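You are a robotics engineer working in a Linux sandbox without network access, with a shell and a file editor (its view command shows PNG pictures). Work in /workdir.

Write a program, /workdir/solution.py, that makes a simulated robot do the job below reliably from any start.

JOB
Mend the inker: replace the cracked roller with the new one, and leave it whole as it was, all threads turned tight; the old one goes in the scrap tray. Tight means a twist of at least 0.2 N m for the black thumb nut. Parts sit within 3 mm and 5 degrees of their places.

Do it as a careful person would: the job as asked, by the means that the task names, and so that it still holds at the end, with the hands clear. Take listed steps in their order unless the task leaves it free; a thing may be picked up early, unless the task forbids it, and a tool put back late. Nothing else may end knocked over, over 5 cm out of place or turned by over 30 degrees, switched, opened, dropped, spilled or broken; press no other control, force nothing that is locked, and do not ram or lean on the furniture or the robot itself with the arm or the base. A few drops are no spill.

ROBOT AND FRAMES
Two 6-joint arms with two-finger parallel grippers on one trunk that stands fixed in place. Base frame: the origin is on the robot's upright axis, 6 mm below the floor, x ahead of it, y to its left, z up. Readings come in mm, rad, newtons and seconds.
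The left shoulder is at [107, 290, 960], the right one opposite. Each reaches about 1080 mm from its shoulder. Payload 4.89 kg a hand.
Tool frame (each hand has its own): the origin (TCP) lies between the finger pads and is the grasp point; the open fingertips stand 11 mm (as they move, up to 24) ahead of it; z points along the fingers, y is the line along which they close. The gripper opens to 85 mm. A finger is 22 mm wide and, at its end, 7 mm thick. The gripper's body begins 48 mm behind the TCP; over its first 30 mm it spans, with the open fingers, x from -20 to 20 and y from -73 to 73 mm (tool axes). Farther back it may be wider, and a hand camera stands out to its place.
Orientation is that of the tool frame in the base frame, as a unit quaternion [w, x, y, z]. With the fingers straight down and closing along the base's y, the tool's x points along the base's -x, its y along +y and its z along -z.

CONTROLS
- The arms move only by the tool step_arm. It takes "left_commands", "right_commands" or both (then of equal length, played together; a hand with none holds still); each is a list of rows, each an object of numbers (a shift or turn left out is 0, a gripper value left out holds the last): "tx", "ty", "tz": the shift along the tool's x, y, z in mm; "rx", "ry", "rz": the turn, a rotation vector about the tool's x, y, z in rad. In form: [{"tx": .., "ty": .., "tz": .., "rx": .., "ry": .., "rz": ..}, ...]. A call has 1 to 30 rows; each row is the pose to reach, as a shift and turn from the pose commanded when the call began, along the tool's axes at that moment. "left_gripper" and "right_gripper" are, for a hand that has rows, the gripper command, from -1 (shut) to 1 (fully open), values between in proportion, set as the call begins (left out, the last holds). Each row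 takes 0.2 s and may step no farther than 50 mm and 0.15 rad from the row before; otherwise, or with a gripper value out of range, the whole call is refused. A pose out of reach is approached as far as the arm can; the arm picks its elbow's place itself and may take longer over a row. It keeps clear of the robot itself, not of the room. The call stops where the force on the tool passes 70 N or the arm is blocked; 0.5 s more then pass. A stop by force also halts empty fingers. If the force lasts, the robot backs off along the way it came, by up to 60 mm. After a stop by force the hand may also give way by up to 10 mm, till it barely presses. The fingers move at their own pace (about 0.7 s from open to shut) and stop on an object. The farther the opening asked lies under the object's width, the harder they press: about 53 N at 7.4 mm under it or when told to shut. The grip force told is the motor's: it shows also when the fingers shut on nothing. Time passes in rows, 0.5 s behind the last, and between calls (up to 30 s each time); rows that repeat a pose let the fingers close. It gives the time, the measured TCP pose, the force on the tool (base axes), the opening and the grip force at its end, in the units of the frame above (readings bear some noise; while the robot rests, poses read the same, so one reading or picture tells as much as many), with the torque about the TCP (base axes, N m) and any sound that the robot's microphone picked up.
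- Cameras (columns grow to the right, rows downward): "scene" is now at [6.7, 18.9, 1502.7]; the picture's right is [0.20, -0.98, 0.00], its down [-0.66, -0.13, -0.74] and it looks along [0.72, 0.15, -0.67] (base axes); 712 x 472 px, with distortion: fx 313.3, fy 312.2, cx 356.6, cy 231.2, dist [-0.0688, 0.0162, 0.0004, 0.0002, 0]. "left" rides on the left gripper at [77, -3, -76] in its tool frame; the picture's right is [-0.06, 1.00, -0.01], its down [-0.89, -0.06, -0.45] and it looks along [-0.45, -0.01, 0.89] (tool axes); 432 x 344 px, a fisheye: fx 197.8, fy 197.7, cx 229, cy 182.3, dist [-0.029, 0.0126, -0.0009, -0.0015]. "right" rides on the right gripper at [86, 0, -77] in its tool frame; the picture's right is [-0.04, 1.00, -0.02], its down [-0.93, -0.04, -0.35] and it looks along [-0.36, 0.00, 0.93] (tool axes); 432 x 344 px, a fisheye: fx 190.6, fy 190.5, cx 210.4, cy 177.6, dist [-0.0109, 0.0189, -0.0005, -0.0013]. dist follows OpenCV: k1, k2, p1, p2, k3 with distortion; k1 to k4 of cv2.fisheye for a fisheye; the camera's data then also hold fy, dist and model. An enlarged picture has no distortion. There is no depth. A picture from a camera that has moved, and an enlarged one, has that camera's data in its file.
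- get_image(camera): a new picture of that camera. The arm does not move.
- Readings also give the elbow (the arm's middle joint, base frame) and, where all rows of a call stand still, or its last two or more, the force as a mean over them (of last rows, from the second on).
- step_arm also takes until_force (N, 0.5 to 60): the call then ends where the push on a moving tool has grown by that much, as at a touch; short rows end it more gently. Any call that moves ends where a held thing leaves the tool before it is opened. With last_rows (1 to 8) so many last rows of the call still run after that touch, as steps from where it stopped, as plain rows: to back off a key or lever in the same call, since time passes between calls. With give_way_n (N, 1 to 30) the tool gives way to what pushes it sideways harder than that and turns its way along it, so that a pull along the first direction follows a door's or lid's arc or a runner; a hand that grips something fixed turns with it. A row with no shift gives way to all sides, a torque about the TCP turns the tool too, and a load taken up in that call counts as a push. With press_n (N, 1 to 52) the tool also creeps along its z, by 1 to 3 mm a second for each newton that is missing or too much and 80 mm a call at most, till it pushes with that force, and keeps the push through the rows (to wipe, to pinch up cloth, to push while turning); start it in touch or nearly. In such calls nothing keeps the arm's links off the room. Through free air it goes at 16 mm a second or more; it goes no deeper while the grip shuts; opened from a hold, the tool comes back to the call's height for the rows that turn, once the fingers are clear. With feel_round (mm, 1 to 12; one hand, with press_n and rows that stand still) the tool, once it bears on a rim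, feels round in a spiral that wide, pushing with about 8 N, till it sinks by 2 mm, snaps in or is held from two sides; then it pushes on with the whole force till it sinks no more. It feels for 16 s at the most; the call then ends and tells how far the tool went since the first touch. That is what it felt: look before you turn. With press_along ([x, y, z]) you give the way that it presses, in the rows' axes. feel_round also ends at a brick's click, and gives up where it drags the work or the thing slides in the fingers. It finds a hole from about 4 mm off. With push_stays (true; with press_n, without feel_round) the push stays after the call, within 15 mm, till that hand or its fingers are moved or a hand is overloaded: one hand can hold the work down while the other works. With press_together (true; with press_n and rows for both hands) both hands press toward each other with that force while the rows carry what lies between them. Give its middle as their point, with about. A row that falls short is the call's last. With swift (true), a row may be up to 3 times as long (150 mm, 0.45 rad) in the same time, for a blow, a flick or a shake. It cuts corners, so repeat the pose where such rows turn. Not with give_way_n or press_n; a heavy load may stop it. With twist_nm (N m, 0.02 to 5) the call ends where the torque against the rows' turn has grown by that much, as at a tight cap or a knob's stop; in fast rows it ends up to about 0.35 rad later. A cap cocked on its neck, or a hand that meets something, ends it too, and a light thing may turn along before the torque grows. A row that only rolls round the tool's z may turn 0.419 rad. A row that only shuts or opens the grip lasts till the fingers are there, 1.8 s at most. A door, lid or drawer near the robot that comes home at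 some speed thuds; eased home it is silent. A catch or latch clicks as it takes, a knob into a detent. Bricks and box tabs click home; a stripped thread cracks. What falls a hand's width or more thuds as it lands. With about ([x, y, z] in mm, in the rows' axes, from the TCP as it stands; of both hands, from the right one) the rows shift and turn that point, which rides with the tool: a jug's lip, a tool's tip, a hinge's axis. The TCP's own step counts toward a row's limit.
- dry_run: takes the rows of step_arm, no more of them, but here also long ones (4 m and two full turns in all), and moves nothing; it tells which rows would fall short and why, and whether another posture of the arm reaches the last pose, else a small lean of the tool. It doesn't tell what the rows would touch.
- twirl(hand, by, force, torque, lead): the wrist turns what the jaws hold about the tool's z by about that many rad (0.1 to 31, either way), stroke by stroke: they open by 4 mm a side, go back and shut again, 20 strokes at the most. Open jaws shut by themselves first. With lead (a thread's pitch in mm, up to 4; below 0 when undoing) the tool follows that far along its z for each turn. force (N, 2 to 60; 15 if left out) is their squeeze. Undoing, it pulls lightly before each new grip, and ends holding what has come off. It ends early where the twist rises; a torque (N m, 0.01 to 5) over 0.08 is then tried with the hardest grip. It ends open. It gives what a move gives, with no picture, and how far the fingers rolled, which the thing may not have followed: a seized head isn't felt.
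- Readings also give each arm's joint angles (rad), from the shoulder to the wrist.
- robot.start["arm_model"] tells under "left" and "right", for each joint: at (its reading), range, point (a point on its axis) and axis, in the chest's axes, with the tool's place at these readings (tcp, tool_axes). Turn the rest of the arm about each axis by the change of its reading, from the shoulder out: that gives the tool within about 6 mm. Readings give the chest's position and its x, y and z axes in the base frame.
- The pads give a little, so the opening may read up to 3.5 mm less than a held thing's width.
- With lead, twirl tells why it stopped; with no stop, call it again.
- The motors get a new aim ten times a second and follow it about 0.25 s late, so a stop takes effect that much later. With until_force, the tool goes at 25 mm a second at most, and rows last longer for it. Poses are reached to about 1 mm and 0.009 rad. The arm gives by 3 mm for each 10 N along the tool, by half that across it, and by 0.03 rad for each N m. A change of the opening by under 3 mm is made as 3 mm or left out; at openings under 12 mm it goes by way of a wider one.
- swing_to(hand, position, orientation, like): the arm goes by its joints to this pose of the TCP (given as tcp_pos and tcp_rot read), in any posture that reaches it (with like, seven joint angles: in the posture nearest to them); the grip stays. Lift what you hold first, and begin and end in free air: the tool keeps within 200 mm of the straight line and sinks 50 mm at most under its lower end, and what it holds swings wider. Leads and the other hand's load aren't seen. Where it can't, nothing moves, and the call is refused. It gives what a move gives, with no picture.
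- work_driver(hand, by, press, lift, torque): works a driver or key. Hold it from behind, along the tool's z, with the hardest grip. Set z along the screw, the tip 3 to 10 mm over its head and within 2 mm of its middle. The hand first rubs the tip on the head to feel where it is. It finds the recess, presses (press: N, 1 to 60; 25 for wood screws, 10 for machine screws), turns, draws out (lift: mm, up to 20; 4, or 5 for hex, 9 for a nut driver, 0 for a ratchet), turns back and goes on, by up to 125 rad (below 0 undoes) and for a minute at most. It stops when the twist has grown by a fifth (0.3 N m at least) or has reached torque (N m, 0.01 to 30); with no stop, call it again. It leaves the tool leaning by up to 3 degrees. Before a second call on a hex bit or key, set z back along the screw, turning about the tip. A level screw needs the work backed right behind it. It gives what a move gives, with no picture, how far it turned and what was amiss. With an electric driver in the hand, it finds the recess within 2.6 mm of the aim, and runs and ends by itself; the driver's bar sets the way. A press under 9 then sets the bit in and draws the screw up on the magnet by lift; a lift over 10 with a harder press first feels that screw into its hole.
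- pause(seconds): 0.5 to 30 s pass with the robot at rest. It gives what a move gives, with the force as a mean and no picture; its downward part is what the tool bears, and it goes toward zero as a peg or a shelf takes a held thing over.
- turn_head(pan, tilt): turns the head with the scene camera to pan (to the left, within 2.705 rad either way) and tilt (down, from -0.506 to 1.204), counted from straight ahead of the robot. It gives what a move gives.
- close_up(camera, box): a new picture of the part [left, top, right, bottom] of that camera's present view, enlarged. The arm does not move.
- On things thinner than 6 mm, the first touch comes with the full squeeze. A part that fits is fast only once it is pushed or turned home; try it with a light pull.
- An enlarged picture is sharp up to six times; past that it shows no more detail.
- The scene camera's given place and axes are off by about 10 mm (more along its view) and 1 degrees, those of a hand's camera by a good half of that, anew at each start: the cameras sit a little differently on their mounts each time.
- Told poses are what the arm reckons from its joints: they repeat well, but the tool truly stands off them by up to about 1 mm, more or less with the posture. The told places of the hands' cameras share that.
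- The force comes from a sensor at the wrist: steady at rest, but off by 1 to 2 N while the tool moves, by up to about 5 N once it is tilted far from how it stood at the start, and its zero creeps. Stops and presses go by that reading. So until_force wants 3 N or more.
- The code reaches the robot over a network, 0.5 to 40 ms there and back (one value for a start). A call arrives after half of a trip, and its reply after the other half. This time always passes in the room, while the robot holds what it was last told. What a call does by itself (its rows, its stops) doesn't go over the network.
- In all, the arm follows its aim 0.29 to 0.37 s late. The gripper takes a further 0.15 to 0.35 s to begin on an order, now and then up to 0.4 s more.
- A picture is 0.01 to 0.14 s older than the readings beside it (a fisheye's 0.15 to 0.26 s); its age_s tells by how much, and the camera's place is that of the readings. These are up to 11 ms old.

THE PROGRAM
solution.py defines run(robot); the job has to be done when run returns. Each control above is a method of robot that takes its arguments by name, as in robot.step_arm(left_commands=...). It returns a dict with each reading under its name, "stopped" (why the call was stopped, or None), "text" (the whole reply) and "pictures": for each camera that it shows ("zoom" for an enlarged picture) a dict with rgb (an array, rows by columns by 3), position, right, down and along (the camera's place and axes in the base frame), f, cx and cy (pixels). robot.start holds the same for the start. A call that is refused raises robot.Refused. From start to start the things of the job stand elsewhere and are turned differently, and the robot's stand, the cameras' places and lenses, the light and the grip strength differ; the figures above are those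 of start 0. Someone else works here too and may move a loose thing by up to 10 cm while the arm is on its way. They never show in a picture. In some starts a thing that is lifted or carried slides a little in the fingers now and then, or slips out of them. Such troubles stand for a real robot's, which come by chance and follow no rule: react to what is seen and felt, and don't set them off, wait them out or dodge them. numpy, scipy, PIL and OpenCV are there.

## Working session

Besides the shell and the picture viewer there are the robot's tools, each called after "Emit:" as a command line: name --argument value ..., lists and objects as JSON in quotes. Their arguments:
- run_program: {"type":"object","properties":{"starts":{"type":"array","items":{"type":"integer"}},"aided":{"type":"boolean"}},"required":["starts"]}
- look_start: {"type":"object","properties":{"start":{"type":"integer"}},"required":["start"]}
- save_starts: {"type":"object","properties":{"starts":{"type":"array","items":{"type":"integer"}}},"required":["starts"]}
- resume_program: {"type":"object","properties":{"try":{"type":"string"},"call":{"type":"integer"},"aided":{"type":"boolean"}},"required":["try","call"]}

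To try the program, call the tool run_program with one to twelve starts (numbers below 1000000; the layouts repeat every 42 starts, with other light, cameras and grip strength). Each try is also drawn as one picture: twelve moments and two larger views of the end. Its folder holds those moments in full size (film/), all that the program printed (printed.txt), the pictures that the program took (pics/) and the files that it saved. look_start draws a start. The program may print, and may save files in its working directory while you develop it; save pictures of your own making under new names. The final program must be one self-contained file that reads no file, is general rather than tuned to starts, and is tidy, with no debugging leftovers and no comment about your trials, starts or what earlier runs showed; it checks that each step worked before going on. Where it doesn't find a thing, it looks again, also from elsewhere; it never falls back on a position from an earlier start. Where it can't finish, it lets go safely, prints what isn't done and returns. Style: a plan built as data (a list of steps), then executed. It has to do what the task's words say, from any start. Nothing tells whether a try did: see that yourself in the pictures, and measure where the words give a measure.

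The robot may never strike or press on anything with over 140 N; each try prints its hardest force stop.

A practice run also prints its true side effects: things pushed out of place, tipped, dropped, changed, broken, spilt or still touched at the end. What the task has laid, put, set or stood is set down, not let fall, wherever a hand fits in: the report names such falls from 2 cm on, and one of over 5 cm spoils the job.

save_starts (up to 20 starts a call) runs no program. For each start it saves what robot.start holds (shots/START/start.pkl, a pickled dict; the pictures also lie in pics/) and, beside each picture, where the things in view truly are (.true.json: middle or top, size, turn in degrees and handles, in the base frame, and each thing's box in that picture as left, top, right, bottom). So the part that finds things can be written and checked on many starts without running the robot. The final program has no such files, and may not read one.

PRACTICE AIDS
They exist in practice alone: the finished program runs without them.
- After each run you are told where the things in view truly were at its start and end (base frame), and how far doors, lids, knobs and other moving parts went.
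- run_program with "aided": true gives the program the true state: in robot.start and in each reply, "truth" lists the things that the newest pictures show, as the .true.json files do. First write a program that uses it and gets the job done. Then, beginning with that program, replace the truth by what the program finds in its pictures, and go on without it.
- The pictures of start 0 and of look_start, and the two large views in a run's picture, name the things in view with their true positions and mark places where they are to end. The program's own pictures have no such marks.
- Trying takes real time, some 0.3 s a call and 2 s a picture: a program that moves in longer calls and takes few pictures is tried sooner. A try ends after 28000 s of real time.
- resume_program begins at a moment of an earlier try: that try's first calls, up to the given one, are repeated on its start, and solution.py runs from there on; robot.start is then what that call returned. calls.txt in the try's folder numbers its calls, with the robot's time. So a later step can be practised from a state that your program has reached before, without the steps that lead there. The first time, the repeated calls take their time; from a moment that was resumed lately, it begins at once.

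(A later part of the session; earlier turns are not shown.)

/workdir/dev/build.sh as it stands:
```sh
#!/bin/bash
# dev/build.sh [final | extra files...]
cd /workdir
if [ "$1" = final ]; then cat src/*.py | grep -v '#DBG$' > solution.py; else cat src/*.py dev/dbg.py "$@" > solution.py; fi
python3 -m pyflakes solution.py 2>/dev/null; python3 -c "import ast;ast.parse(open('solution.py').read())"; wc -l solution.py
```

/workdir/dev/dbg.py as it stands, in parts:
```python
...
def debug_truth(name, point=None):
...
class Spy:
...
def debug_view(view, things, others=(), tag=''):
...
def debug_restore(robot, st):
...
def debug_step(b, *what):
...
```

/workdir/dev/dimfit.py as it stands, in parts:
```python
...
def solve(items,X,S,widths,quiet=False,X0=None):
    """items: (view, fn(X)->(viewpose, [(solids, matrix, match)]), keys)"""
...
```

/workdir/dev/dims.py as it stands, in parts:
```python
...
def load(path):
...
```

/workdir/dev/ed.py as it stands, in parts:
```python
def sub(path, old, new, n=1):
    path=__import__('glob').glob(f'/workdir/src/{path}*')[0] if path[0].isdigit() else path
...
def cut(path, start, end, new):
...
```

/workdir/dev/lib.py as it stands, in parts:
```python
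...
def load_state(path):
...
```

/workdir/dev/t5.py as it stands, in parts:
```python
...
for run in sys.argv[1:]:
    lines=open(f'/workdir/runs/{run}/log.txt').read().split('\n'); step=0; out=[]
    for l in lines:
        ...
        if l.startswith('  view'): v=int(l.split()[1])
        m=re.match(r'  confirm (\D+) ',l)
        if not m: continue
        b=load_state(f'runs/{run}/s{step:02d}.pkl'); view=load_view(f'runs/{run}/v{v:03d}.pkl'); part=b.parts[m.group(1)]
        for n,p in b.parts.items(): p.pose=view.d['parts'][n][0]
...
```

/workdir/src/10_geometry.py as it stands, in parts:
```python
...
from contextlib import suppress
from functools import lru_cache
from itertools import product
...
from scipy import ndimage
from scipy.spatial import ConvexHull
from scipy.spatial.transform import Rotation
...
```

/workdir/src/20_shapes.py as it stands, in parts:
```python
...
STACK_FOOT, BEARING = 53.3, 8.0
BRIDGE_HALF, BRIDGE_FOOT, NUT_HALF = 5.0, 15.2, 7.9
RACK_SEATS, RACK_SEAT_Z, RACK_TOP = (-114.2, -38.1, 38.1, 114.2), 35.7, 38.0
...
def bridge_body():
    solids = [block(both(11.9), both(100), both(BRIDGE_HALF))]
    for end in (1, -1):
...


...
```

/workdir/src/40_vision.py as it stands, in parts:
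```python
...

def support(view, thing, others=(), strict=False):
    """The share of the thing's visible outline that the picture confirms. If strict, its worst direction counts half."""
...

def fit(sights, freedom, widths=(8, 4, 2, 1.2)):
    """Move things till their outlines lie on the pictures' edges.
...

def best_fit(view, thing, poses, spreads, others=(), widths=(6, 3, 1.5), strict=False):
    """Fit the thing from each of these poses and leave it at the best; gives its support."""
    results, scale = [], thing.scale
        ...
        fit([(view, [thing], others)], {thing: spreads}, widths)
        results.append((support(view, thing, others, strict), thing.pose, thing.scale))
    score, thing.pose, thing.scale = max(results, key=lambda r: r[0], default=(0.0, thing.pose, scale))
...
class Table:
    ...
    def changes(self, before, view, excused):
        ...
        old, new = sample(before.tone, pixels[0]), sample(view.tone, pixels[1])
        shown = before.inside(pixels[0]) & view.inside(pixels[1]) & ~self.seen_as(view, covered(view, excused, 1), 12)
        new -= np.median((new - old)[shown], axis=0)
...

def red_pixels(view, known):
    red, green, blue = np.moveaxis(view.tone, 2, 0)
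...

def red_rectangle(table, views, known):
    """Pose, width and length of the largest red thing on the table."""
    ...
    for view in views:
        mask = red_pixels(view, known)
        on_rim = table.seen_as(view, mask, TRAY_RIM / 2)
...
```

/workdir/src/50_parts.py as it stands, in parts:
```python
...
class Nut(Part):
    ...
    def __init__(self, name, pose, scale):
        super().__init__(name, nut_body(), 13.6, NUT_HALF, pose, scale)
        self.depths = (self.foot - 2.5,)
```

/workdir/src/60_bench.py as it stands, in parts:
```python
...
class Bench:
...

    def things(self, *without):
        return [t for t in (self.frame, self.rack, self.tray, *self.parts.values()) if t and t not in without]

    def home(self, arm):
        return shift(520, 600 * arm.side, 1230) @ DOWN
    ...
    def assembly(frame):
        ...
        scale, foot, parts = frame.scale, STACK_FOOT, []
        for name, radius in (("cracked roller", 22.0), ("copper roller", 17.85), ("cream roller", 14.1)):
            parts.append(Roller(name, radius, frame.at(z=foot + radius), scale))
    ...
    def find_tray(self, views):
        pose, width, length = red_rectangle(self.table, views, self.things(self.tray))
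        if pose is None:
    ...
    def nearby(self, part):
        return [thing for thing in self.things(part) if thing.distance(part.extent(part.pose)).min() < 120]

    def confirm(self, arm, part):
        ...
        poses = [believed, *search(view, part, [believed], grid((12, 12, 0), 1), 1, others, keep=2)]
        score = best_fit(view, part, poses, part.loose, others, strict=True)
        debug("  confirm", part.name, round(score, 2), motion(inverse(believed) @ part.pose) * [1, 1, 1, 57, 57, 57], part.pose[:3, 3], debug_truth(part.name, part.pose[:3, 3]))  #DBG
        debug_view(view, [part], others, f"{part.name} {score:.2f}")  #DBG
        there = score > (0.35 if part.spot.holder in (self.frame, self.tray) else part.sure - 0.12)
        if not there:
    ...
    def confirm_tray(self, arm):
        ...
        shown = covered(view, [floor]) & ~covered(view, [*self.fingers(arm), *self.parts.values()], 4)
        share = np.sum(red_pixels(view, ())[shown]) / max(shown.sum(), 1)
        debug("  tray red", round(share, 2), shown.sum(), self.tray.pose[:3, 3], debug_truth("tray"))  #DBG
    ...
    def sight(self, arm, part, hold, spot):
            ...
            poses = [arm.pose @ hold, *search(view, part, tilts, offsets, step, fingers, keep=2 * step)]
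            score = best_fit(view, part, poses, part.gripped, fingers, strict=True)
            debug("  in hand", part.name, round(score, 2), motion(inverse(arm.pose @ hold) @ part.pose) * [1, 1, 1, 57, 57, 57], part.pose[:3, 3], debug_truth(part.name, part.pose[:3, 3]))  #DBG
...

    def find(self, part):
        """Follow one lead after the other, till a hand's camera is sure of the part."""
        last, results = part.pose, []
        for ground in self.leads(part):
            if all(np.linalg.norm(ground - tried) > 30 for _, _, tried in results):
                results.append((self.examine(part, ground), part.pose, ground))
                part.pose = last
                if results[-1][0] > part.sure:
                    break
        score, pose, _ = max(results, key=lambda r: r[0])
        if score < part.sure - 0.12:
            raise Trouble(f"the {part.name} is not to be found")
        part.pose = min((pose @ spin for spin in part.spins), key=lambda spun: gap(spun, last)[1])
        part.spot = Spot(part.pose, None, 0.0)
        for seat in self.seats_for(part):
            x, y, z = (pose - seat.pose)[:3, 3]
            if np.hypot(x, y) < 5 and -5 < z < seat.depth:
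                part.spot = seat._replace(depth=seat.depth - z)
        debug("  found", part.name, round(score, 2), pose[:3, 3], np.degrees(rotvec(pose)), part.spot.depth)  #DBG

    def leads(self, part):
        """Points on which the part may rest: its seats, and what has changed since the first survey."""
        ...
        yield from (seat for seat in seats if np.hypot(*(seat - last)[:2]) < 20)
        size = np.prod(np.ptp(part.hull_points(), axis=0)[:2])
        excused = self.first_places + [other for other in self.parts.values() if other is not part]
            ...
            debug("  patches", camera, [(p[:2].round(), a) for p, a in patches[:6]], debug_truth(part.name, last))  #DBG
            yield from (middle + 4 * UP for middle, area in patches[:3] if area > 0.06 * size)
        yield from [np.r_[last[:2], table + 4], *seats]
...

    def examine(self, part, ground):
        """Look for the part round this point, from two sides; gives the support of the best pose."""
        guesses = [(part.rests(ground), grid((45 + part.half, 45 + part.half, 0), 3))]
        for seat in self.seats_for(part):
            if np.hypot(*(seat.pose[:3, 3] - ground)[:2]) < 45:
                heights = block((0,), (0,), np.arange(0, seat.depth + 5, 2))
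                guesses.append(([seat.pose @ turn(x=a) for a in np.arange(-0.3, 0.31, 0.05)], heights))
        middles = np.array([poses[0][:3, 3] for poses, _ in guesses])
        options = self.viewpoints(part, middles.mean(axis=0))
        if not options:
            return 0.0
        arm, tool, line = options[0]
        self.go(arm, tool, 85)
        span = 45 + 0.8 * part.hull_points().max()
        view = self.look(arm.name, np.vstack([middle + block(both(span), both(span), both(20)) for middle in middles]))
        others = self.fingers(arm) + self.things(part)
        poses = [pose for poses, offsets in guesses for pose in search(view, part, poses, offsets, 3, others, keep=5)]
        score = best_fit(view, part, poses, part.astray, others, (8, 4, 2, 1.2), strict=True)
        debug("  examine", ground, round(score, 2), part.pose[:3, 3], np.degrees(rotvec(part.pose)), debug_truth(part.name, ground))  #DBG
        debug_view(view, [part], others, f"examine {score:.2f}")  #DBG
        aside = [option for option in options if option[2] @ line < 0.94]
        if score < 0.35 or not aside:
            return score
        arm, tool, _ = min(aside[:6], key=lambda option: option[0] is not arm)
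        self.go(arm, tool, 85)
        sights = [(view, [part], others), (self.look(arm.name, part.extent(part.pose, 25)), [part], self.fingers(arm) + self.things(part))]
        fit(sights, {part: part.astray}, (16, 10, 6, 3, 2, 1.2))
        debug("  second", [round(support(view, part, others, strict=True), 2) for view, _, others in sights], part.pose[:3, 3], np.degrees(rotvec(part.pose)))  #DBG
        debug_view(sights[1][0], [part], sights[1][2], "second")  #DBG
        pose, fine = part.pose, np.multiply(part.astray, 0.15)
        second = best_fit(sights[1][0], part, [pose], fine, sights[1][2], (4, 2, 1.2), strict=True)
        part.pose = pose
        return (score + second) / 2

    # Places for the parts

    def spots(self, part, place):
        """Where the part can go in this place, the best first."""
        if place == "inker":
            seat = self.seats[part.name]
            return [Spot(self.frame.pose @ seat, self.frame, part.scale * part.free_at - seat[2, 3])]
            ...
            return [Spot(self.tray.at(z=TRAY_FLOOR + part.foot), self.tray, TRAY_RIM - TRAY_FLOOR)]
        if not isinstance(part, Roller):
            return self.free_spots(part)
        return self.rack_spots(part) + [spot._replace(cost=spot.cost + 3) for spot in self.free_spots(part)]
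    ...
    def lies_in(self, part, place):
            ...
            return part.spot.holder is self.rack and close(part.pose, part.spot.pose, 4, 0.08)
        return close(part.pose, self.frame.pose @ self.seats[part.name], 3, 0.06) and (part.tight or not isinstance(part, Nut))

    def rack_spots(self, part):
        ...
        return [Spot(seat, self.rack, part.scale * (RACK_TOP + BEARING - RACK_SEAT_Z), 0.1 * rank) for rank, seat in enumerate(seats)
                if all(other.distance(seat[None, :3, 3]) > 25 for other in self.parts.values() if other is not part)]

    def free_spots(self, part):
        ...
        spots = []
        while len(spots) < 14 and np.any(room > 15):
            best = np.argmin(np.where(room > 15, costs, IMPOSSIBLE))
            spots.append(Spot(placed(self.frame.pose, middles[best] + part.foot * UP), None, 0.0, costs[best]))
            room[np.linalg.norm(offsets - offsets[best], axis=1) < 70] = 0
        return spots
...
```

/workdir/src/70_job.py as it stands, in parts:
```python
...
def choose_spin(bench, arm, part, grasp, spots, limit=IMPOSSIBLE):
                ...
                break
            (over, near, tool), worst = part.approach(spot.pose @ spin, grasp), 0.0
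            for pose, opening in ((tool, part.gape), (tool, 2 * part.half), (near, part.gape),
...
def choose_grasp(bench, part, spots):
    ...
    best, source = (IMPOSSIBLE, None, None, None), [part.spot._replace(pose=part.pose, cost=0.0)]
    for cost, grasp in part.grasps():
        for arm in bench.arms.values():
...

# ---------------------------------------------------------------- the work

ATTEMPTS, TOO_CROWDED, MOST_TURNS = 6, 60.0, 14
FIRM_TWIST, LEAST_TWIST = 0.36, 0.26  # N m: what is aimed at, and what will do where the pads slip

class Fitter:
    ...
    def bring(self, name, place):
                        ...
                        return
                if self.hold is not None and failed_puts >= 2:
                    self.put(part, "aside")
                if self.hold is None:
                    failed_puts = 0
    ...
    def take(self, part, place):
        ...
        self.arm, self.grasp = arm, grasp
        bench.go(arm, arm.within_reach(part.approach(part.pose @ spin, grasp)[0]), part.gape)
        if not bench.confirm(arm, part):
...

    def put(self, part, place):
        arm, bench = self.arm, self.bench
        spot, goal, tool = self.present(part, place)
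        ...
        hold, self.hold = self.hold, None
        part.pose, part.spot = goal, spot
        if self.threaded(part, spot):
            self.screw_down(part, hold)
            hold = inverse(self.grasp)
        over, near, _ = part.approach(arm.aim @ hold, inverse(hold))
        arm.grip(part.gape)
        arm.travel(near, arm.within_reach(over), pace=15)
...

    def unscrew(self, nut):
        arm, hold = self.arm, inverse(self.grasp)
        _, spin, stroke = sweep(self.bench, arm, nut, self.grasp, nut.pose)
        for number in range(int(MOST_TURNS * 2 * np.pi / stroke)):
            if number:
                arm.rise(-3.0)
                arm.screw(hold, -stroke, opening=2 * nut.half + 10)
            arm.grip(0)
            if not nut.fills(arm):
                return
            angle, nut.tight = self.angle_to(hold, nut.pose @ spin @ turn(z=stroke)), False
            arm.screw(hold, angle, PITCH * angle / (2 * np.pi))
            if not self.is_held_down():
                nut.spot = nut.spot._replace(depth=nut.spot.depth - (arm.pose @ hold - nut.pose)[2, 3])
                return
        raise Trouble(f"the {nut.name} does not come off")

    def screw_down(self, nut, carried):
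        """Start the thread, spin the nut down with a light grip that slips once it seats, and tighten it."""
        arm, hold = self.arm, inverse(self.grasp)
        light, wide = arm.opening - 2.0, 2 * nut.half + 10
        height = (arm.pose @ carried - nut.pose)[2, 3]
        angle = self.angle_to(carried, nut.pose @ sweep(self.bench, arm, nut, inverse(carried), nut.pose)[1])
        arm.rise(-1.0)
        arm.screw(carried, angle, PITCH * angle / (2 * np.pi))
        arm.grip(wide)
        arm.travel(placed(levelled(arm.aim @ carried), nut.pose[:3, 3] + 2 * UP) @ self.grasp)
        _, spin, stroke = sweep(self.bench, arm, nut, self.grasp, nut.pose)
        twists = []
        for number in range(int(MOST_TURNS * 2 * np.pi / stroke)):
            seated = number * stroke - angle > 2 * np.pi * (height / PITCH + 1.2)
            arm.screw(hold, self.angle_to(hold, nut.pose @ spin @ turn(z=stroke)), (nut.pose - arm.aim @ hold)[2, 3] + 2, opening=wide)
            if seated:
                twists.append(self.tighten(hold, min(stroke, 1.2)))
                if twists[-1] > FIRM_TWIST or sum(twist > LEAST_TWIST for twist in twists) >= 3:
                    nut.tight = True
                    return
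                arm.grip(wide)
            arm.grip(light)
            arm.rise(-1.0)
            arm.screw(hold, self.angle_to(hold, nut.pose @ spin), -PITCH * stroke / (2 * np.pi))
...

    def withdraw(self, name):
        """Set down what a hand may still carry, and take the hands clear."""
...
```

View /tmp/m.png

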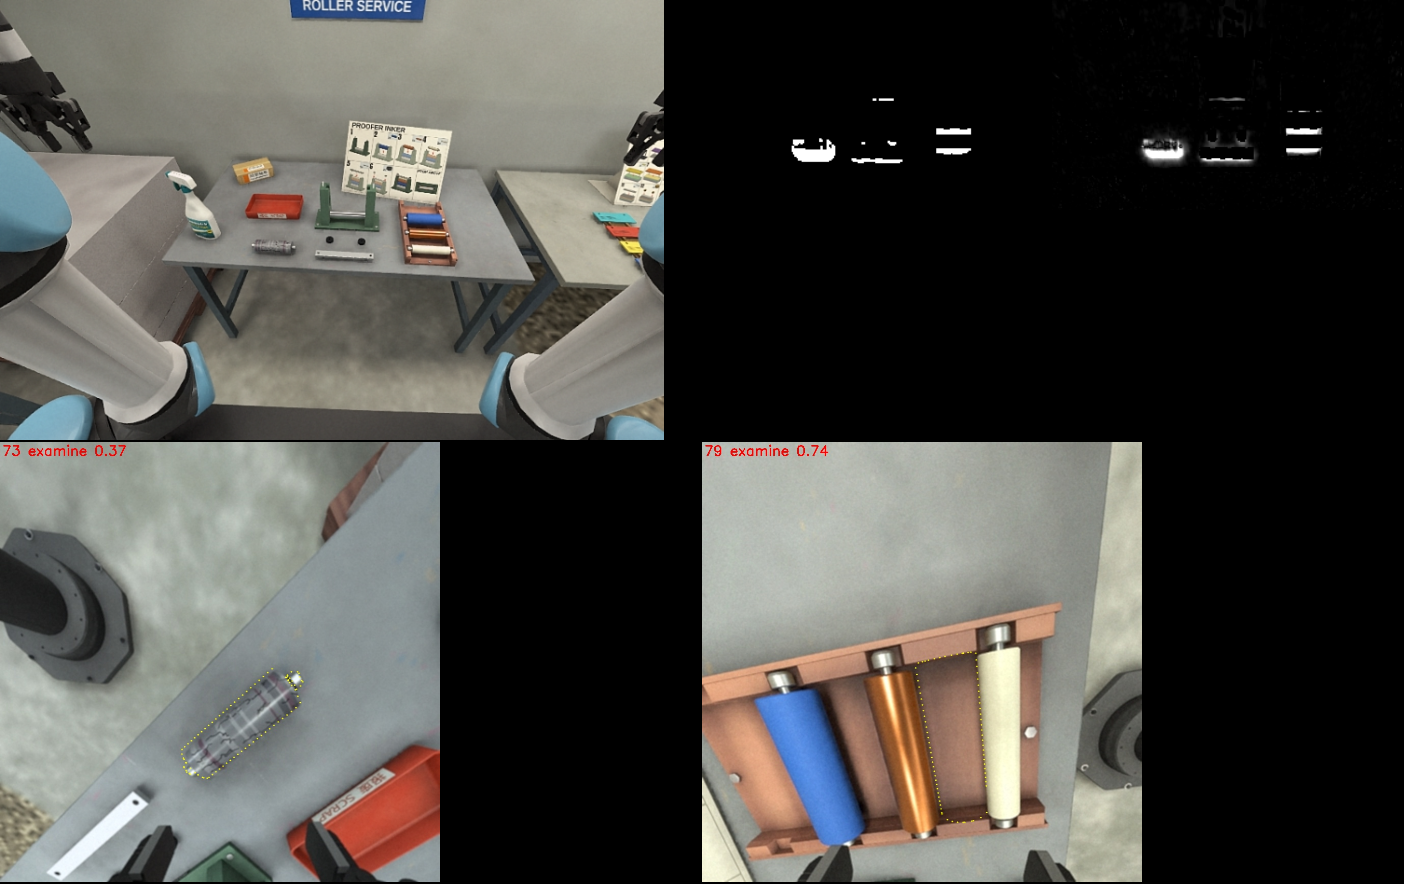

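```bash
cd /workdir && python3 - <<'EOF'
import sys; sys.path.insert(0,'dev')
from ed import *
# tray
cut('40','def red_pixels(view','def red_rectangle','''def red_pixels(view, least):
    red, green, blue = np.moveaxis(view.tone, 2, 0)
    return (red - green > least) & (red - blue > least - 0.2)


''')
sub('40','mask = red_pixels(view, known)','mask = red_pixels(view, 0.5) & ~covered(view, known, 2)')
sub('60','red_pixels(view, ())[shown]','red_pixels(view, 0.16)[shown]')
# nuts
sub('50','self.depths = (self.foot - 2.5,)','self.depths = (self.foot - 2.5,)\n        self.thread = 0.0  # the angle for which it is known to run on its stud')
cut('70','    def unscrew(self','    def withdraw(self','''    def unscrew(self, nut):
        arm, hold, turned = self.arm, inverse(self.grasp), 0.0
        _, spin, stroke = sweep(self.bench, arm, nut, self.grasp, nut.pose)
        while turned < LONGEST_THREAD:
            arm.grip(0)
            if not nut.fills(arm):
                return
            angle, nut.tight = self.angle_to(hold, nut.pose @ spin @ turn(z=stroke)), False
            arm.screw(hold, angle, PITCH * angle / (2 * np.pi))
            if not self.is_held_down():
                nut.spot = nut.spot._replace(depth=nut.spot.depth - (arm.pose @ hold - nut.pose)[2, 3])
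                return
            turned += angle
            nut.thread = max(nut.thread, turned)
            arm.rise(-3.0)
            arm.screw(hold, -stroke, opening=nut.gape - 6)
        raise Trouble(f"the {nut.name} does not come off")

    def screw_down(self, nut, carried):
        """Start the thread, spin the nut down as far as it is known to run free, and tighten it."""
        arm, hold, light = self.arm, inverse(self.grasp), self.arm.opening - 2.4

        def spin_on(hold, angle):
            arm.rise(-1.0)
            arm.screw(hold, -angle, -PITCH * angle / (2 * np.pi))
            return angle

        def reach_back(opening):
            angle = self.angle_to(hold, nut.pose @ spin @ turn(z=stroke))
            arm.screw(hold, angle, (nut.pose - arm.aim @ hold)[2, 3] + 2, opening=nut.gape - 6)
            zero = arm.twist(hold)
            arm.grip(opening)
            if abs(arm.opening - light - 2.4) > 2.6:
                raise Trouble(f"the {nut.name} is not on its stud")
            return zero

        turned = spin_on(carried, -self.angle_to(carried, nut.pose @ sweep(self.bench, arm, nut, inverse(carried), nut.pose)[1]))
        arm.grip(nut.gape - 6)
        arm.travel(placed(levelled(arm.aim @ carried), nut.pose[:3, 3] + 2 * UP) @ self.grasp)
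        _, spin, stroke = sweep(self.bench, arm, nut, self.grasp, nut.pose)
        while turned < nut.thread - 2.5:
            reach_back(light)
            turned += spin_on(hold, min(stroke, nut.thread - 1.2 - turned))
        while turned < LONGEST_THREAD and not nut.tight:
            nut.tight = self.tighten(hold, stroke, reach_back(0))
            turned += stroke
        if not nut.tight:
            raise Trouble(f"the {nut.name} does not get tight")

    def tighten(self, hold, stroke, zero):
        """Turn on step by step, feeling the twist after each; tells whether the nut got tight."""
        twists = [0.0]
        while stroke > 0.03:
            step = min(stroke, np.clip((FIRM_TWIST - twists[-1]) / 2, 0.04, 0.17))
            self.arm.screw(hold, -step, -PITCH * step / (2 * np.pi), pace=0.09)
            stroke -= step
            twists.append(self.arm.twist(hold) - zero)
            if twists[-1] > FIRM_TWIST or sum(twist > LEAST_TWIST for twist in twists) >= 8:
                debug("  twist", len(twists), np.array(twists[-10:]))  #DBG
                return True
        return False

''')
sub('70','ATTEMPTS, TOO_CROWDED, MOST_TURNS = 6, 60.0, 14','ATTEMPTS, TOO_CROWDED, LONGEST_THREAD = 6, 60.0, 70.0')
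sub('40','covered(view, excused, 1)','covered(view, excused, 4)')
sub('60','size = np.prod(np.ptp(part.hull_points(), axis=0)[:2])','size = 2 * np.prod(np.ptp(part.hull_points(), axis=0)[:2])')
sub('60','area > 0.06 * size','area > 0.04 * size')
EOF
python3 - <<'EOF'
import pickle
s=pickle.load(open('/workdir/shots/0/start.pkl','rb')); print(s['arm_model']['left']['range'])
EOF
cat > dev/t6.py <<'EOF'
import sys,re; sys.path.insert(0,'dev')
from lib import *
def own(view,thing,others,rivals):
    taken=np.zeros(view.rgb.shape[:2],np.uint8)
    for r in rivals:
        for p in view.project(apply(r.matrix,outline(view,r,others,2.0)[0])): cv2.circle(taken,tuple(p.round().astype(int).tolist()),3,1,-1)
    local,normals=outline(view,thing,others); px=view.project(apply(thing.matrix,local))
    if len(px)<8: return 0
    k=taken[px[:,1].round().astype(int),px[:,0].round().astype(int)]==0
    if k.sum()<8: return 0
    offsets,strength=edge_peaks(view,px[k],normals[k],3)
    return np.max(strength*np.exp(-0.5*(offsets/1.5)**2),axis=1).mean()
for run in sys.argv[1:]:
    lines=open(f'/workdir/runs/{run}/log.txt').read().split('\n'); step=0; out=[]; out2=[]
    for l in lines:
        if l.startswith('STEP'): step=int(l.split()[1])
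        if l.startswith('  view'): v=int(l.split()[1])
        m=re.match(r'  confirm (\D+) ',l)
        if not m or 'roller' not in l: continue
        b=load_state(f'runs/{run}/s{step:02d}.pkl'); view=load_view(f'runs/{run}/v{v:03d}.pkl'); part=b.parts[m.group(1)]
        for n,p in b.parts.items(): p.pose=view.d['parts'][n][0]
        def sc(part):
            others=view.fingers+b.things(part); p0=part.pose
            s=best_fit(view,part,[p0,*search(view,part,[p0],block((0,),(0,),np.arange(0,20,2)),2,others,keep=3)],part.astray,others,strict=True)
            return f'{part.name[:4]} {s:.2f}/{own(view,part,others,b.things(part)):.2f}'
        out.append(sc(part))
        if np.hypot(*(part.pose-b.frame.pose)[:2,3])<10 and part.name!='cream roller':
            q=b.parts['cream roller' if part.name=='copper roller' else 'copper roller']; q.pose=b.frame.pose@b.seats[q.name]; out2.append(sc(q)+str((q.pose-b.frame.pose@b.seats[q.name])[:3,3].round()))
    print(run,'; '.join(out),'\n  EMPTY','; '.join(out2))
EOF
python3 dev/t6.py 013_start0 013_start58 016_start7 016_start5
```

```text
[[-2.96706, 2.96706], [-1.65806, 1.95477], [0.0, 0.0], [0.03491, 2.86234], [-1.15192, 4.76475], [-2.96706, 2.96706], [-3.05433, 3.05433]]
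013_start0 crea 0.75/0.76; crea 0.76/0.84; copp 0.66/0.81; copp 0.68/0.79; crac 0.69/0.76; crac 0.54/0.55; new  0.82/0.86; new  0.81/0.93; copp 0.71/0.80; copp 0.66/0.81; crea 0.77/0.87; crea 0.73/0.86 
  EMPTY crea 0.36/0.24[2. 2. 4.]; copp 0.33/0.27[ 4.  2. 18.]; copp 0.39/0.28[11. -4.  9.]; crea 0.31/0.22[2. 1. 1.]
013_start58 crea 0.75/0.91; crea 0.85/0.92; copp 0.73/0.80; copp 0.73/0.77; crac 0.79/0.90; crac 0.57/0.58; new  0.90/0.92; new  0.96/0.98; copp 0.71/0.75; copp 0.74/0.85; crea 0.84/0.92; crea 0.80/0.87 
  EMPTY crea 0.45/0.33[ 3. -2.  4.]; copp 0.41/0.16[ 5.  4. 17.]; copp 0.44/0.16[ 5.  2. 20.]; crea 0.43/0.30[ 3. -1.  2.]
016_start7 crea 0.81/0.89; crea 0.82/0.88; copp 0.69/0.73; copp 0.76/0.78; crac 0.62/0.66; crac 0.62/0.64; new  0.74/0.88; new  0.84/0.96; copp 0.75/0.76; copp 0.68/0.76; crea 0.81/0.88; crea 0.79/0.92 
  EMPTY crea 0.45/0.09[-1. -0. -1.]; copp 0.21/0.23[ 0. -2. 21.]; copp 0.41/0.14[ 2. -3. 21.]; crea 0.49/0.27[-0. -0. -1.]
016_start5 crea 0.83/0.89; crea 0.84/0.89; copp 0.73/0.81; copp 0.79/0.86; crac 0.76/0.79; crac 0.66/0.68; crac 0.59/0.60; crac 0.71/0.73; new  0.85/0.89; new  0.91/0.94; copp 0.77/0.83; copp 0.73/0.82; crea 0.84/0.90; crea 0.70/0.71; crea 0.81/0.93 
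  EMPTY crea 0.50/0.19[-0.  2. -1.]; copp 0.37/0.39[4. 2. 2.]; copp 0.16/0.21[ 6. -3. 17.]; crea 0.52/0.17[-1.  2. -2.]
```

```bash
cd /workdir && cat > src/50_parts.py <<'EOF'


# ---------------------------------------------------------------- the loose parts

# A place for a part: its pose there, the thing that holds it, how far it has to rise to come free,
# and what speaks against that place.
Spot = namedtuple("Spot", "pose holder depth cost", defaults=[0.0])


class Part(Placed):
    """A loose part.

    half is half its width in the fingers, foot how far it reaches below its origin, and lie how far
    it is overturned about its y. Each kind of part also tells:
    spins: the turns that leave its shape alike;
    lies, yaws: the ways in which it can rest (degrees);
    leans: the hand's slants about the closing line (degrees), each with an offset from the middle;
    loose, gripped, astray: the spreads of a fit at rest, in the hand and anywhere else;
    sure: the certainty from which a fit leaves no doubt.
    """

    spins, sides = [np.eye(4)], both(np.pi / 2)
    lies, yaws = (0,), np.arange(-90, 90, 4)
    leans = [(0, 0), (-7, 0), (7, 0), (-14, 0), (14, 0), (-22, 0), (22, 0), (30, 0)]

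    def __init__(self, name, body, half, foot, pose, scale):
        super().__init__(body, pose, scale)
        self.name, self.half, self.foot = name, half * scale, foot * scale
        self.spot, self.lie, self.tight = Spot(pose, None, 0.0), 0.0, False

    @property
    def gape(self):
        return 2 * self.half + 16

    def adjust(self, change):
        self.pose = self.pose @ turn(y=-self.lie) @ nudge(change) @ turn(y=self.lie)

    def settle(self, pose):
        """Take note that the part rests at this pose."""
        self.pose = pose

    def grasp(self, side, lean, off, depth):
        """The tool's pose in the part's frame, with the fingertips this far below the part's origin."""
        ahead = (depth - 11 * abs(np.sin(lean))) / np.cos(lean)
        return turn(z=side) @ DOWN @ shift(x=off) @ turn(y=lean) @ shift(z=ahead - fingertip(2 * self.half))

    def grasps(self, leans=None, depths=None):
        """Pairs of what speaks against a grasp and that grasp."""
        depths = depths or self.depths
        return [(8 * np.radians(lean) ** 2 + abs(off) / 40 + 0.08 * (depths[0] - depth),
                 turn(y=-self.lie) @ self.grasp(side, np.radians(lean), off, depth))
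                for side in self.sides for lean, off in leans or self.leans for depth in depths]

    def approach(self, tool):
        """The tool's poses on its way to this grasp: over the part, right before it and round it."""
        near = tool @ shift(*20 * unit(tool[2, :3] * [1, 0, 1]))
        return raised(near, 18 + self.half), near, tool

    def fills(self, arm):
        """Whether the fingers are shut on something as wide as this part."""
        return arm.squeeze > 5 and -4 < arm.opening - 2 * self.half < 2.5

    def extent(self, pose, margin=0.0):
        """The corners of a box round the part at this pose."""
        corners = self.scale * self.body.corners
        return apply(pose, block(*zip(corners.min(axis=0) - margin, corners.max(axis=0) + margin)))

    def rests(self, ground, lie, yaws):
        """The part's poses when it rests that way on the origin of ground."""
        lie = turn(y=np.radians(lie))
        lie = raised(lie, -self.scale * apply(lie, self.body.corners)[:, 2].min())
        return [ground @ turn(z=np.radians(yaw)) @ lie for yaw in yaws]

    def set_downs(self, ground):
        """The poses in which a hand may leave the part there."""
        return self.rests(ground, 0, [0])

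    def hull_points(self):
        low, high = self.scale * self.body.corners.min(axis=0), self.scale * self.body.corners.max(axis=0)
        return block((low[0], high[0]), np.linspace(low[1], high[1], 9), (low[2], high[2]))


class Roller(Part):
    spins = [turn(y=a) for a in np.radians(np.arange(-48, 49, 4))]
    leans = Part.leans + [(15, 20), (20, 28), (25, 36)]
    depths, free_at = (15, 11), FRAME_TOP + BEARING
    loose = (3, 3, 1.5, 0.01, 0, 0.03, 0)
    gripped = (0.5, 3, 3, 0.05, 0, 0.005, 0)
    astray = (6, 6, 6, 0.1, 0, 0.1, 0)

    def __init__(self, name, radius, pose, scale):
        super().__init__(name, roller_body(radius), radius, radius, pose, scale)
        self.sure = 0.45 if name == "cracked roller" else 0.6  # worn grey rubber shows faint edges


class Bridge(Part):
    """An overturned bridge is righted by passing it from hand to hand, each taking it off its middle."""

    lies = (0, 64, -64, 90, -90, 180)
    depths, free_at, sure = (10, 6), STUD_TOP + BRIDGE_HALF, 0.68
    loose = (3, 3, 1, 0.005, 0.01, 0.03, 0)
    gripped = (0.5, 3, 3, 0.05, 0.01, 0.005, 0)
    astray = (6, 6, 6, 0.1, 0.1, 0.1, 0)

    def __init__(self, name, pose, scale):
        super().__init__(name, bridge_body(), BRIDGE_WIDTH / 2, BRIDGE_FOOT, pose, scale)

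    def settle(self, pose):
        quarters = round(np.arctan2(-pose[2, 0], pose[2, 2]) / (np.pi / 2))
        self.pose, self.lie = pose, quarters * np.pi / 2
        self.half = self.scale * (BRIDGE_HALF if quarters % 2 else BRIDGE_WIDTH / 2)

    def grasps(self, leans=None, depths=None):
        if not self.lie:
            return super().grasps(leans, depths)
        slants, depth = ((0, 15, -15), 8) if abs(self.lie) < 2 else ((30, -30), self.scale * BRIDGE_HALF - 1.3)
        return super().grasps(list(product(slants, both(28))), (depth, depth - 1.5))


class Nut(Part):
    """An overturned nut is righted by a quarter turn at a time, in a slanting hand."""

    spins = [turn(z=a) for a in np.radians(np.arange(-180, 180, 10))]
    lies, yaws = (0, 37, 90, 180), np.arange(-180, 180, 20)
    sides, leans = (0.0,), [(0, 0), (-8, 0), (-14, 0)]
    free_at, sure = STUD_TOP + NUT_HALF, 0.55
    loose = (3, 3, 0.7, 0, 0, 0.1, 0)
    gripped = (3, 0.5, 2, 0.01, 0.04, 0, 0)
    astray = (5, 5, 5, 0.1, 0.1, 0.1, 0)

    def __init__(self, name, pose, scale):
        super().__init__(name, nut_body(), 13.6, NUT_HALF, pose, scale)
        self.depths = (self.foot - 2.5,)
        self.thread = 0.0  # the angle for which it is known to run on its stud

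    def settle(self, pose):
        x, y, z = pose[2, :3]
        self.lie = 0.0 if z > 0.94 else np.arccos(max(z, -1.0))
        self.spins = Nut.spins if abs(z) > 0.94 else Part.spins
        self.pose = pose if abs(z) > 0.94 else pose @ turn(z=np.arctan2(-y, -x))

    @property
    def next_lie(self):
        return np.pi / 2 if self.lie > 1.8 else 0.0

    def grasps(self, leans=None, depths=None):
        if not self.lie:
            return super().grasps(leans, depths)
        return [(abs(off) / 8 + (8 - cover) / 4,
                 shift(z=2.4) @ turn(y=slant - (self.lie + self.next_lie) / 2) @ turn(z=side) @ DOWN
                 @ shift(off, 0, cover - fingertip(2 * self.half)))
                for slant, side, off, cover in product((0, *both(0.17)), (0, np.pi), (0, *both(4), *both(8)), (8, 5, 2.5, 1))]

    def set_downs(self, ground):
        return self.rests(raised(ground, 2 * bool(self.lie)), np.degrees(self.next_lie), range(0, 360, 45) if self.lie else [0])
EOF
python3 - <<'EOF'
import sys; sys.path.insert(0,'dev')
from ed import *
sub('20','BRIDGE_HALF, BRIDGE_FOOT, NUT_HALF = 5.0, 15.2, 7.9','BRIDGE_WIDTH, BRIDGE_HALF, BRIDGE_FOOT, NUT_HALF = 23.8, 5.0, 15.2, 7.9')
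sub('20','block(both(11.9), both(100)','block(both(BRIDGE_WIDTH / 2), both(100)')
cut('40','def support(view','def fit(sights','''def evidence(view, thing, others):
    """Pixels and normals along the thing's visible outline, and how clearly the picture shows an edge at each."""
    local, normals = outline(view, thing, others)
    if len(local) < 8:
        return np.zeros((1, 2)), np.zeros((1, 2)), np.zeros(1)
    pixels = view.project(apply(thing.matrix, local))
    offsets, strength = edge_peaks(view, pixels, normals, 3)
    return pixels, normals, np.max(strength * np.exp(-0.5 * (offsets / 1.5) ** 2), axis=1)


def support(view, thing, others=()):
    """The share of the thing's visible outline that the picture confirms."""
    return float(evidence(view, thing, others)[2].mean())


def certainty(view, thing, others):
    """A stricter support: edges of all directions have to show, and those of other things prove nothing."""
    pixels, normals, shown = evidence(view, thing, others)
    worst = np.linalg.eigvals(np.linalg.solve(normals.T @ normals + np.eye(2), (shown * normals.T) @ normals)).real.min()
    explained = np.vstack([[[-99, -99]]] + [view.project(apply(o.matrix, outline(view, o, others, 3.0)[0])) for o in others])
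    own = KDTree(explained).query(pixels)[0] > 3
    return float(min((shown.mean() + worst) / 2, shown[own].sum() / (own.sum() + 2)))


''')
sub('10','import ConvexHull','import ConvexHull, KDTree')
sub('40','widths=(6, 3, 1.5), strict=False):','widths=(6, 3, 1.5), judge=support):')
sub('40','support(view, thing, others, strict)','judge(view, thing, others)')
sub('40','leave it at the best; gives its support.','leave it at the best; gives its score.')
sub('60','part.loose, others, strict=True)','part.loose, others, judge=certainty)')
sub('60','part.gripped, fingers, strict=True)','part.gripped, fingers, judge=certainty)')
sub('60','there = score > (0.35 if part.spot.holder in (self.frame, self.tray) else part.sure - 0.12)','there = score > 0.7 * part.sure')
cut('60','    def find(self, part):','    def leads(self','''    def find(self, part):
        """Follow one lead after the other, till a hand's camera is sure of the part."""
        last, results = levelled(part.pose), []
        for point in self.leads(part):
            if all(np.linalg.norm(point - tried) > 30 for _, _, tried in results):
                results.append((*self.examine(copy(part), placed(last, point)), point))
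                if results[-1][0] > part.sure:
                    break
        score, pose, _ = max(results, key=lambda r: r[0])
        if score < 0.7 * part.sure:
            raise Trouble(f"the {part.name} is not to be found")
        part.settle(pose)
        part.spot = Spot(part.pose, None, 0.0)
        for seat in self.seats_for(part):
            x, y, z = (pose - seat.pose)[:3, 3]
            if np.hypot(x, y) < 5 and -5 < z < seat.depth and not part.lie:
                part.spot = seat._replace(depth=seat.depth - z)
        debug("  found", part.name, round(score, 2), pose[:3, 3], np.degrees(rotvec(pose)), part.lie, part.spot.depth, debug_truth(part.name, pose[:3, 3]))  #DBG

''')
cut('60','    def examine(self','    # Places for the parts','''    def examine(self, part, ground):
        """Look for the part round the origin of ground, from two sides; gives the best pose with its certainty."""
        guesses = [(part.rests(ground, lie, part.yaws), grid((60, 60, 0), 3)) for lie in part.lies]
        for seat in self.seats_for(part):
            if np.hypot(*(seat.pose - ground)[:2, 3]) < 45:
                heights = block((0,), (0,), np.arange(0, seat.depth + 5, 2))
                guesses.append(([seat.pose @ turn(x=a) for a in np.arange(-0.3, 0.31, 0.05)], heights))
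        middles = np.array([guesses[i][0][0][:3, 3] for i in (0, -1)])
        options, span = self.viewpoints(part, middles.mean(axis=0)), 45 + 0.8 * part.hull_points().max()
        if not options:
            return 0.0, ground

        def look_from(arm, tool, points):
            self.go(arm, tool, 85)
            return self.look(arm.name, points), [part], self.fingers(arm) + self.things(part)

        arm, tool, line = options[0]
        view, _, others = first = look_from(arm, tool, np.vstack([m + block(both(span), both(span), both(20)) for m in middles]))
        poses = [pose for poses, offsets in guesses for pose in search(view, part, poses, offsets, 3, others, keep=3)]
        score = best_fit(view, part, poses, part.astray, others, (8, 4, 2, 1.2), certainty)
        debug("  examine", ground[:3, 3], round(score, 2), part.pose[:3, 3], np.degrees(rotvec(part.pose)))  #DBG
        debug_view(view, [part], others, f"examine {score:.2f}")  #DBG
        if score < 0.5 * part.sure:
            return score, part.pose
        arm, tool, _ = min(options[:16], key=lambda option: (option[2] @ line > 0.94, option[0] is not arm))
        return self.weigh(part, [first, look_from(arm, tool, part.extent(part.pose, 25))], ground)

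    def weigh(self, part, sights, ground):
        """The pose that suits both sights best, with its certainty; poses at rest go before others."""
        def judged(pose, spreads, widths):
            part.settle(pose)
            fit(sights, {part: spreads}, widths)
            score = np.mean([certainty(view, part, others) for view, _, others in sights])
            debug("   weigh", round(part.lie, 2), round(score, 2), round(self.overlap(part), 1), part.pose[:3, 3])  #DBG
            return score * (1.0 if self.overlap(part) < 3.5 else 0.5), part.pose

        score, free = judged(part.pose, part.astray, (16, 10, 6, 3, 2, 1.2))
        below = np.linspace(free[:3, 3], at_height(free, self.frame.pose[2, 3])[:3, 3], 400)
        solid = np.min([thing.distance(below) for thing in self.things(self.parts[part.name])], axis=0) < 0
        ground = placed(ground, below[solid.argmax() if solid.any() else -1])
        poses = [seat.pose for seat in self.seats_for(part) if gap(seat.pose, free)[0] < 15]
        view, _, others = sights[-1]
        for lie in part.lies:
            poses += search(view, part, part.rests(ground, lie, part.yaws), grid((12, 12, 0), 1.5), 2.0, others, keep=1)
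        score, part.pose = max([(0.85 * score, free)] + [judged(pose, part.loose, (6, 3, 1.5)) for pose in poses], key=lambda r: r[0])
        debug_view(view, [part], others, f"second {score:.2f}")  #DBG
        return score, part.pose

    def overlap(self, part):
        """How deep the part, at its pose, would reach into the table or into other things."""
        points = apply(part.matrix, np.vstack([part.body.corners, *[solid.mean(axis=0) for solid in part.body.solids]]))
        depths = [-thing.distance(points).min() for thing in (self.frame, self.rack)] + [self.frame.pose[2, 3] - points[:, 2].min()]
        return max(depths + [-other.distance(part.pose[None, :3, 3])[0] for name, other in self.parts.items() if name != part.name])

''')
cut('60','    def things(self','    def home(self','''    def things(self, without=None):
        """All things of the job but this part."""
        parts = [part for name, part in self.parts.items() if not without or name != without.name]
        return [thing for thing in (self.frame, self.rack, self.tray) if thing] + parts

''')
sub('60','self.things(self.parts[part.name])','self.things(part)')
sub('60','views, self.things(self.tray))','views, [self.frame, self.rack, *self.parts.values()])')
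sub('60','for other in self.parts.values() if other is not part)]','for name, other in self.parts.items() if name != part.name)]')
sub('60','''        if not isinstance(part, Roller):
            return self.free_spots(part)''','''        if not isinstance(part, Roller):
            return [part.spot] if isinstance(part, Bridge) and part.lie else self.free_spots(part)''')
sub('60','''        while len(spots) < 14 and np.any(room > 15):
            best = np.argmin(np.where(room > 15, costs, IMPOSSIBLE))
            spots.append(Spot(placed(self.frame.pose, middles[best] + part.foot * UP), None, 0.0, costs[best]))
''','''        for _ in range(14):
            best = np.argmin(np.where(room > 15, costs, IMPOSSIBLE))
            if room[best] > 15:
                spots += [Spot(pose, None, 0.0, costs[best]) for pose in part.set_downs(placed(self.frame.pose, middles[best]))]
''')
sub('60','''        return close(part.pose, self.frame.pose @ self.seats[part.name], 3, 0.06) and (part.tight or not isinstance(part, Nut))''','''        distance, angle = gap(part.pose, self.frame.pose @ self.seats[part.name])
        return distance < 3 and (part.tight if isinstance(part, Nut) else angle < 0.06)''')
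sub('70','part.approach(spot.pose @ spin, grasp)','part.approach(spot.pose @ spin @ grasp)')
sub('70','part.approach(part.pose @ spin, grasp)','part.approach(part.pose @ spin @ grasp)',2)
sub('70','''        part.pose, part.spot = goal, spot
        if self.threaded(part, spot):
            self.screw_down(part, hold)
            hold = inverse(self.grasp)
        over, near, _ = part.approach(arm.aim @ hold, inverse(hold))
''','''        part.spot = spot
        part.settle(goal)
        if self.threaded(part, spot):
            self.screw_down(part, hold)
        over, near, _ = part.approach(arm.aim)
''')
sub('70','''                if self.hold is not None and failed_puts >= 2:
                    self.put(part, "aside")
''','''                if self.hold is not None and (part.lie or failed_puts >= 2):
                    self.put(part, "aside")
                while part.lie:
                    self.take(part, "aside")
                    self.put(part, "aside")
''')
sub('70','''    def put(self, part, place):
        arm, bench''','''    def hand_over(self, bridge):
        """The other hand takes the overturned bridge by its upper face."""
        bench, giver = self.bench, self.arm
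        taker, = (arm for arm in bench.arms.values() if arm is not giver)
        righted = copy(bridge)
        righted.settle(bench.frame.pose)
        cost, pose, grasp = choose_meeting(bench, giver, taker, righted, self.hold)
        if cost > TOO_CROWDED:
            raise Trouble("the hands have no room to right the bridge")
        bench.go(giver, pose @ inverse(self.hold), None, bridge, self.hold)
        self.hold, _ = bench.sight(giver, bridge, self.hold, Spot(pose, None, 0.0))
        tool = giver.pose @ self.hold @ grasp
        taker.travel(*bench.route(taker, tool @ shift(z=-80), righted.gape), opening=righted.gape)
        if not taker.feel(6, (tool, 10)):
            taker.grip(0)
        if righted.fills(taker):
            self.arm, self.hold = taker, inverse(grasp)
        leaver, gape = (giver, bridge.gape) if self.arm is taker else (taker, righted.gape)
        if self.arm is taker:
            bridge.settle(righted.pose)
        leaver.grip(gape)
        leaver.travel(leaver.aim @ shift(z=-80), pace=15)
        if bridge.lie:
            raise Trouble("the other hand missed the bridge")

    def put(self, part, place):
        if isinstance(part, Bridge) and part.lie:
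            self.hand_over(part)
        arm, bench''')
sub('70','for cost, grasp in part.grasps():','for cost, grasp in sorted(part.grasps(), key=lambda pair: pair[0]):')
sub('70','''

# ---------------------------------------------------------------- the work
''','''

def choose_meeting(bench, giver, taker, bridge, hold):
    """Where two hands, slanting in from either side, pass the bridge: the cost, its pose and the taker's grasp."""
    best, spots, things = (IMPOSSIBLE, None, None), bench.free_spots(bridge), bench.things(bridge)
    given = inverse(hold)
    for cost, grasp in bridge.grasps(list(product((0, 30, -30, 45), (*both(28), *both(45))))):
        a, b = given[:3, 2], grasp[:3, 2]
        apart = abs((given @ shift(z=24) - grasp @ shift(z=24))[1, 3])
        if a @ b < -0.6 or apart < 48:
            continue
        cost = cost / 4 + 4 * max(0.0, -a @ b) + choose_spin(bench, taker, bridge, grasp, spots).cost
        for spot, height, yaw in product(spots[:4], (170, 270, 380), (0.0, 0.35, -0.35)):
            if cost + height / 200 < best[0]:
                upright, _ = Rotation.align_vectors([-UP, [0, -giver.side, 0]], [unit(a + b), unit(a - b)])
                pose = placed(turn(z=yaw) @ turn(*upright.as_rotvec()), spot.pose[:3, 3] + height * UP)
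                crowding = bench.crowding(giver, pose @ given, bridge.gape, things, apply(hold, bridge.hull_points()))
                crowding += bench.crowding(giver, pose @ given @ shift(z=-80), bridge.gape, things)
                crowding += sum(bench.crowding(taker, pose @ grasp @ shift(z=z), bridge.gape, things) for z in (0, -80))
                total = cost + height / 200 + abs(yaw) + abs(pose[1, 3]) / 200 + crowding
                best = min(best, (total, pose, grasp), key=lambda option: option[0])
    debug("  meeting", best[0], best[1] is not None and (motion(best[1]), motion(best[2] @ DOWN)))  #DBG
    return best


# ---------------------------------------------------------------- the work
''')
sub('10','from functools','from copy import copy\nfrom functools')
EOF
cat > dev/x_flip.py <<'EOF'

def run(robot):
    robot = Spy(robot)
    b = debug_restore(robot, _pickle.load(open('/workdir/runs/016_start7/s03.pkl', 'rb')))
    f = Fitter(b)
    nut = b.parts['left nut']
    try:
        arm = b.arms['left']
        spot = b.free_spots(b.parts['cream roller'])[0]
        b.go(arm, placed(DOWN, spot.pose[:3, 3] + 25 * UP), 26)
        arm.feel(4, (raised(arm.aim, -22), 1))
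        print('touch', arm.pose[2, 3] - b.frame.pose[2, 3], arm.opening, fingertip(arm.opening), arm.force)
        arm.travel(raised(arm.aim, 40))
        real = Nut.next_lie
        for lie, target in ((1e-3, np.pi / 2), (np.pi / 2, np.pi)):
            nut.lie = lie
            Nut.next_lie = target
            debug_step(b, 'spoil', target)
            f.take(nut, 'aside'); f.put(nut, 'aside')
        Nut.next_lie = real
        debug_step(b, 'find')
        b.find(nut)
        f.bring('left nut', 'aside')
    except Trouble as t:
        print(t)
EOF
dev/build.sh dev/x_flip.py; grep 'STEP 3' runs/016_start7/log.txt
```

```text
1881 solution.py
STEP 3 cream roller aside calls 159 wall 374 cpu 15
```

Emit:
resume_program --try "016_start7" --call 159 --aided true

```text
start 7: the program ran to its end; ended at 487 s after 67 calls; force stops 0; side effects: none; picture: runs/017_start7/film.png
truly, at the start (base frame, mm): cream rider roller middle [804.0, 14.0, 887.0], turned -90.0 degrees; copper roller middle [804.0, 14.0, 856.0], turned -90.0 degrees; new roller middle [795.0, -286.0, 781.0], turned -90.0 degrees; aluminium bridge middle [804.0, 14.0, 906.0], turned -90.0 degrees; black thumb nut middle [804.0, 100.0, 923.0], turned -90.0 degrees; black thumb nut middle [805.0, -72.0, 923.0], turned -90.0 degrees; cracked roller middle [804.0, 14.0, 818.0], turned -90.0 degrees; scrap tray inside top [818.0, 321.0, 751.0], turned -82.0 degrees
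truly, at the end (base frame, mm): cream rider roller middle [804.0, 14.0, 887.0], turned -90.0 degrees; copper roller middle [804.0, 14.0, 856.0], turned -90.0 degrees; new roller middle [795.0, -286.0, 781.0], turned -90.0 degrees; aluminium bridge middle [608.0, 14.0, 756.0], turned -90.0 degrees; black thumb nut middle [684.0, 57.0, 754.0], turned -114.0 degrees; black thumb nut middle [681.0, -32.0, 754.0], turned 106.0 degrees; cracked roller middle [804.0, 14.0, 818.0], turned -90.0 degrees; scrap tray inside top [818.0, 321.0, 751.0], turned -82.0 degrees; scrap tray middle [818.0, 321.0, 767.0], turned -82.0 degrees
touch 23.887265155215573 25.5 23.875831858157888 [ 1.3 -0.7  0.6]
Mishap: the left nut is not where it was.
```

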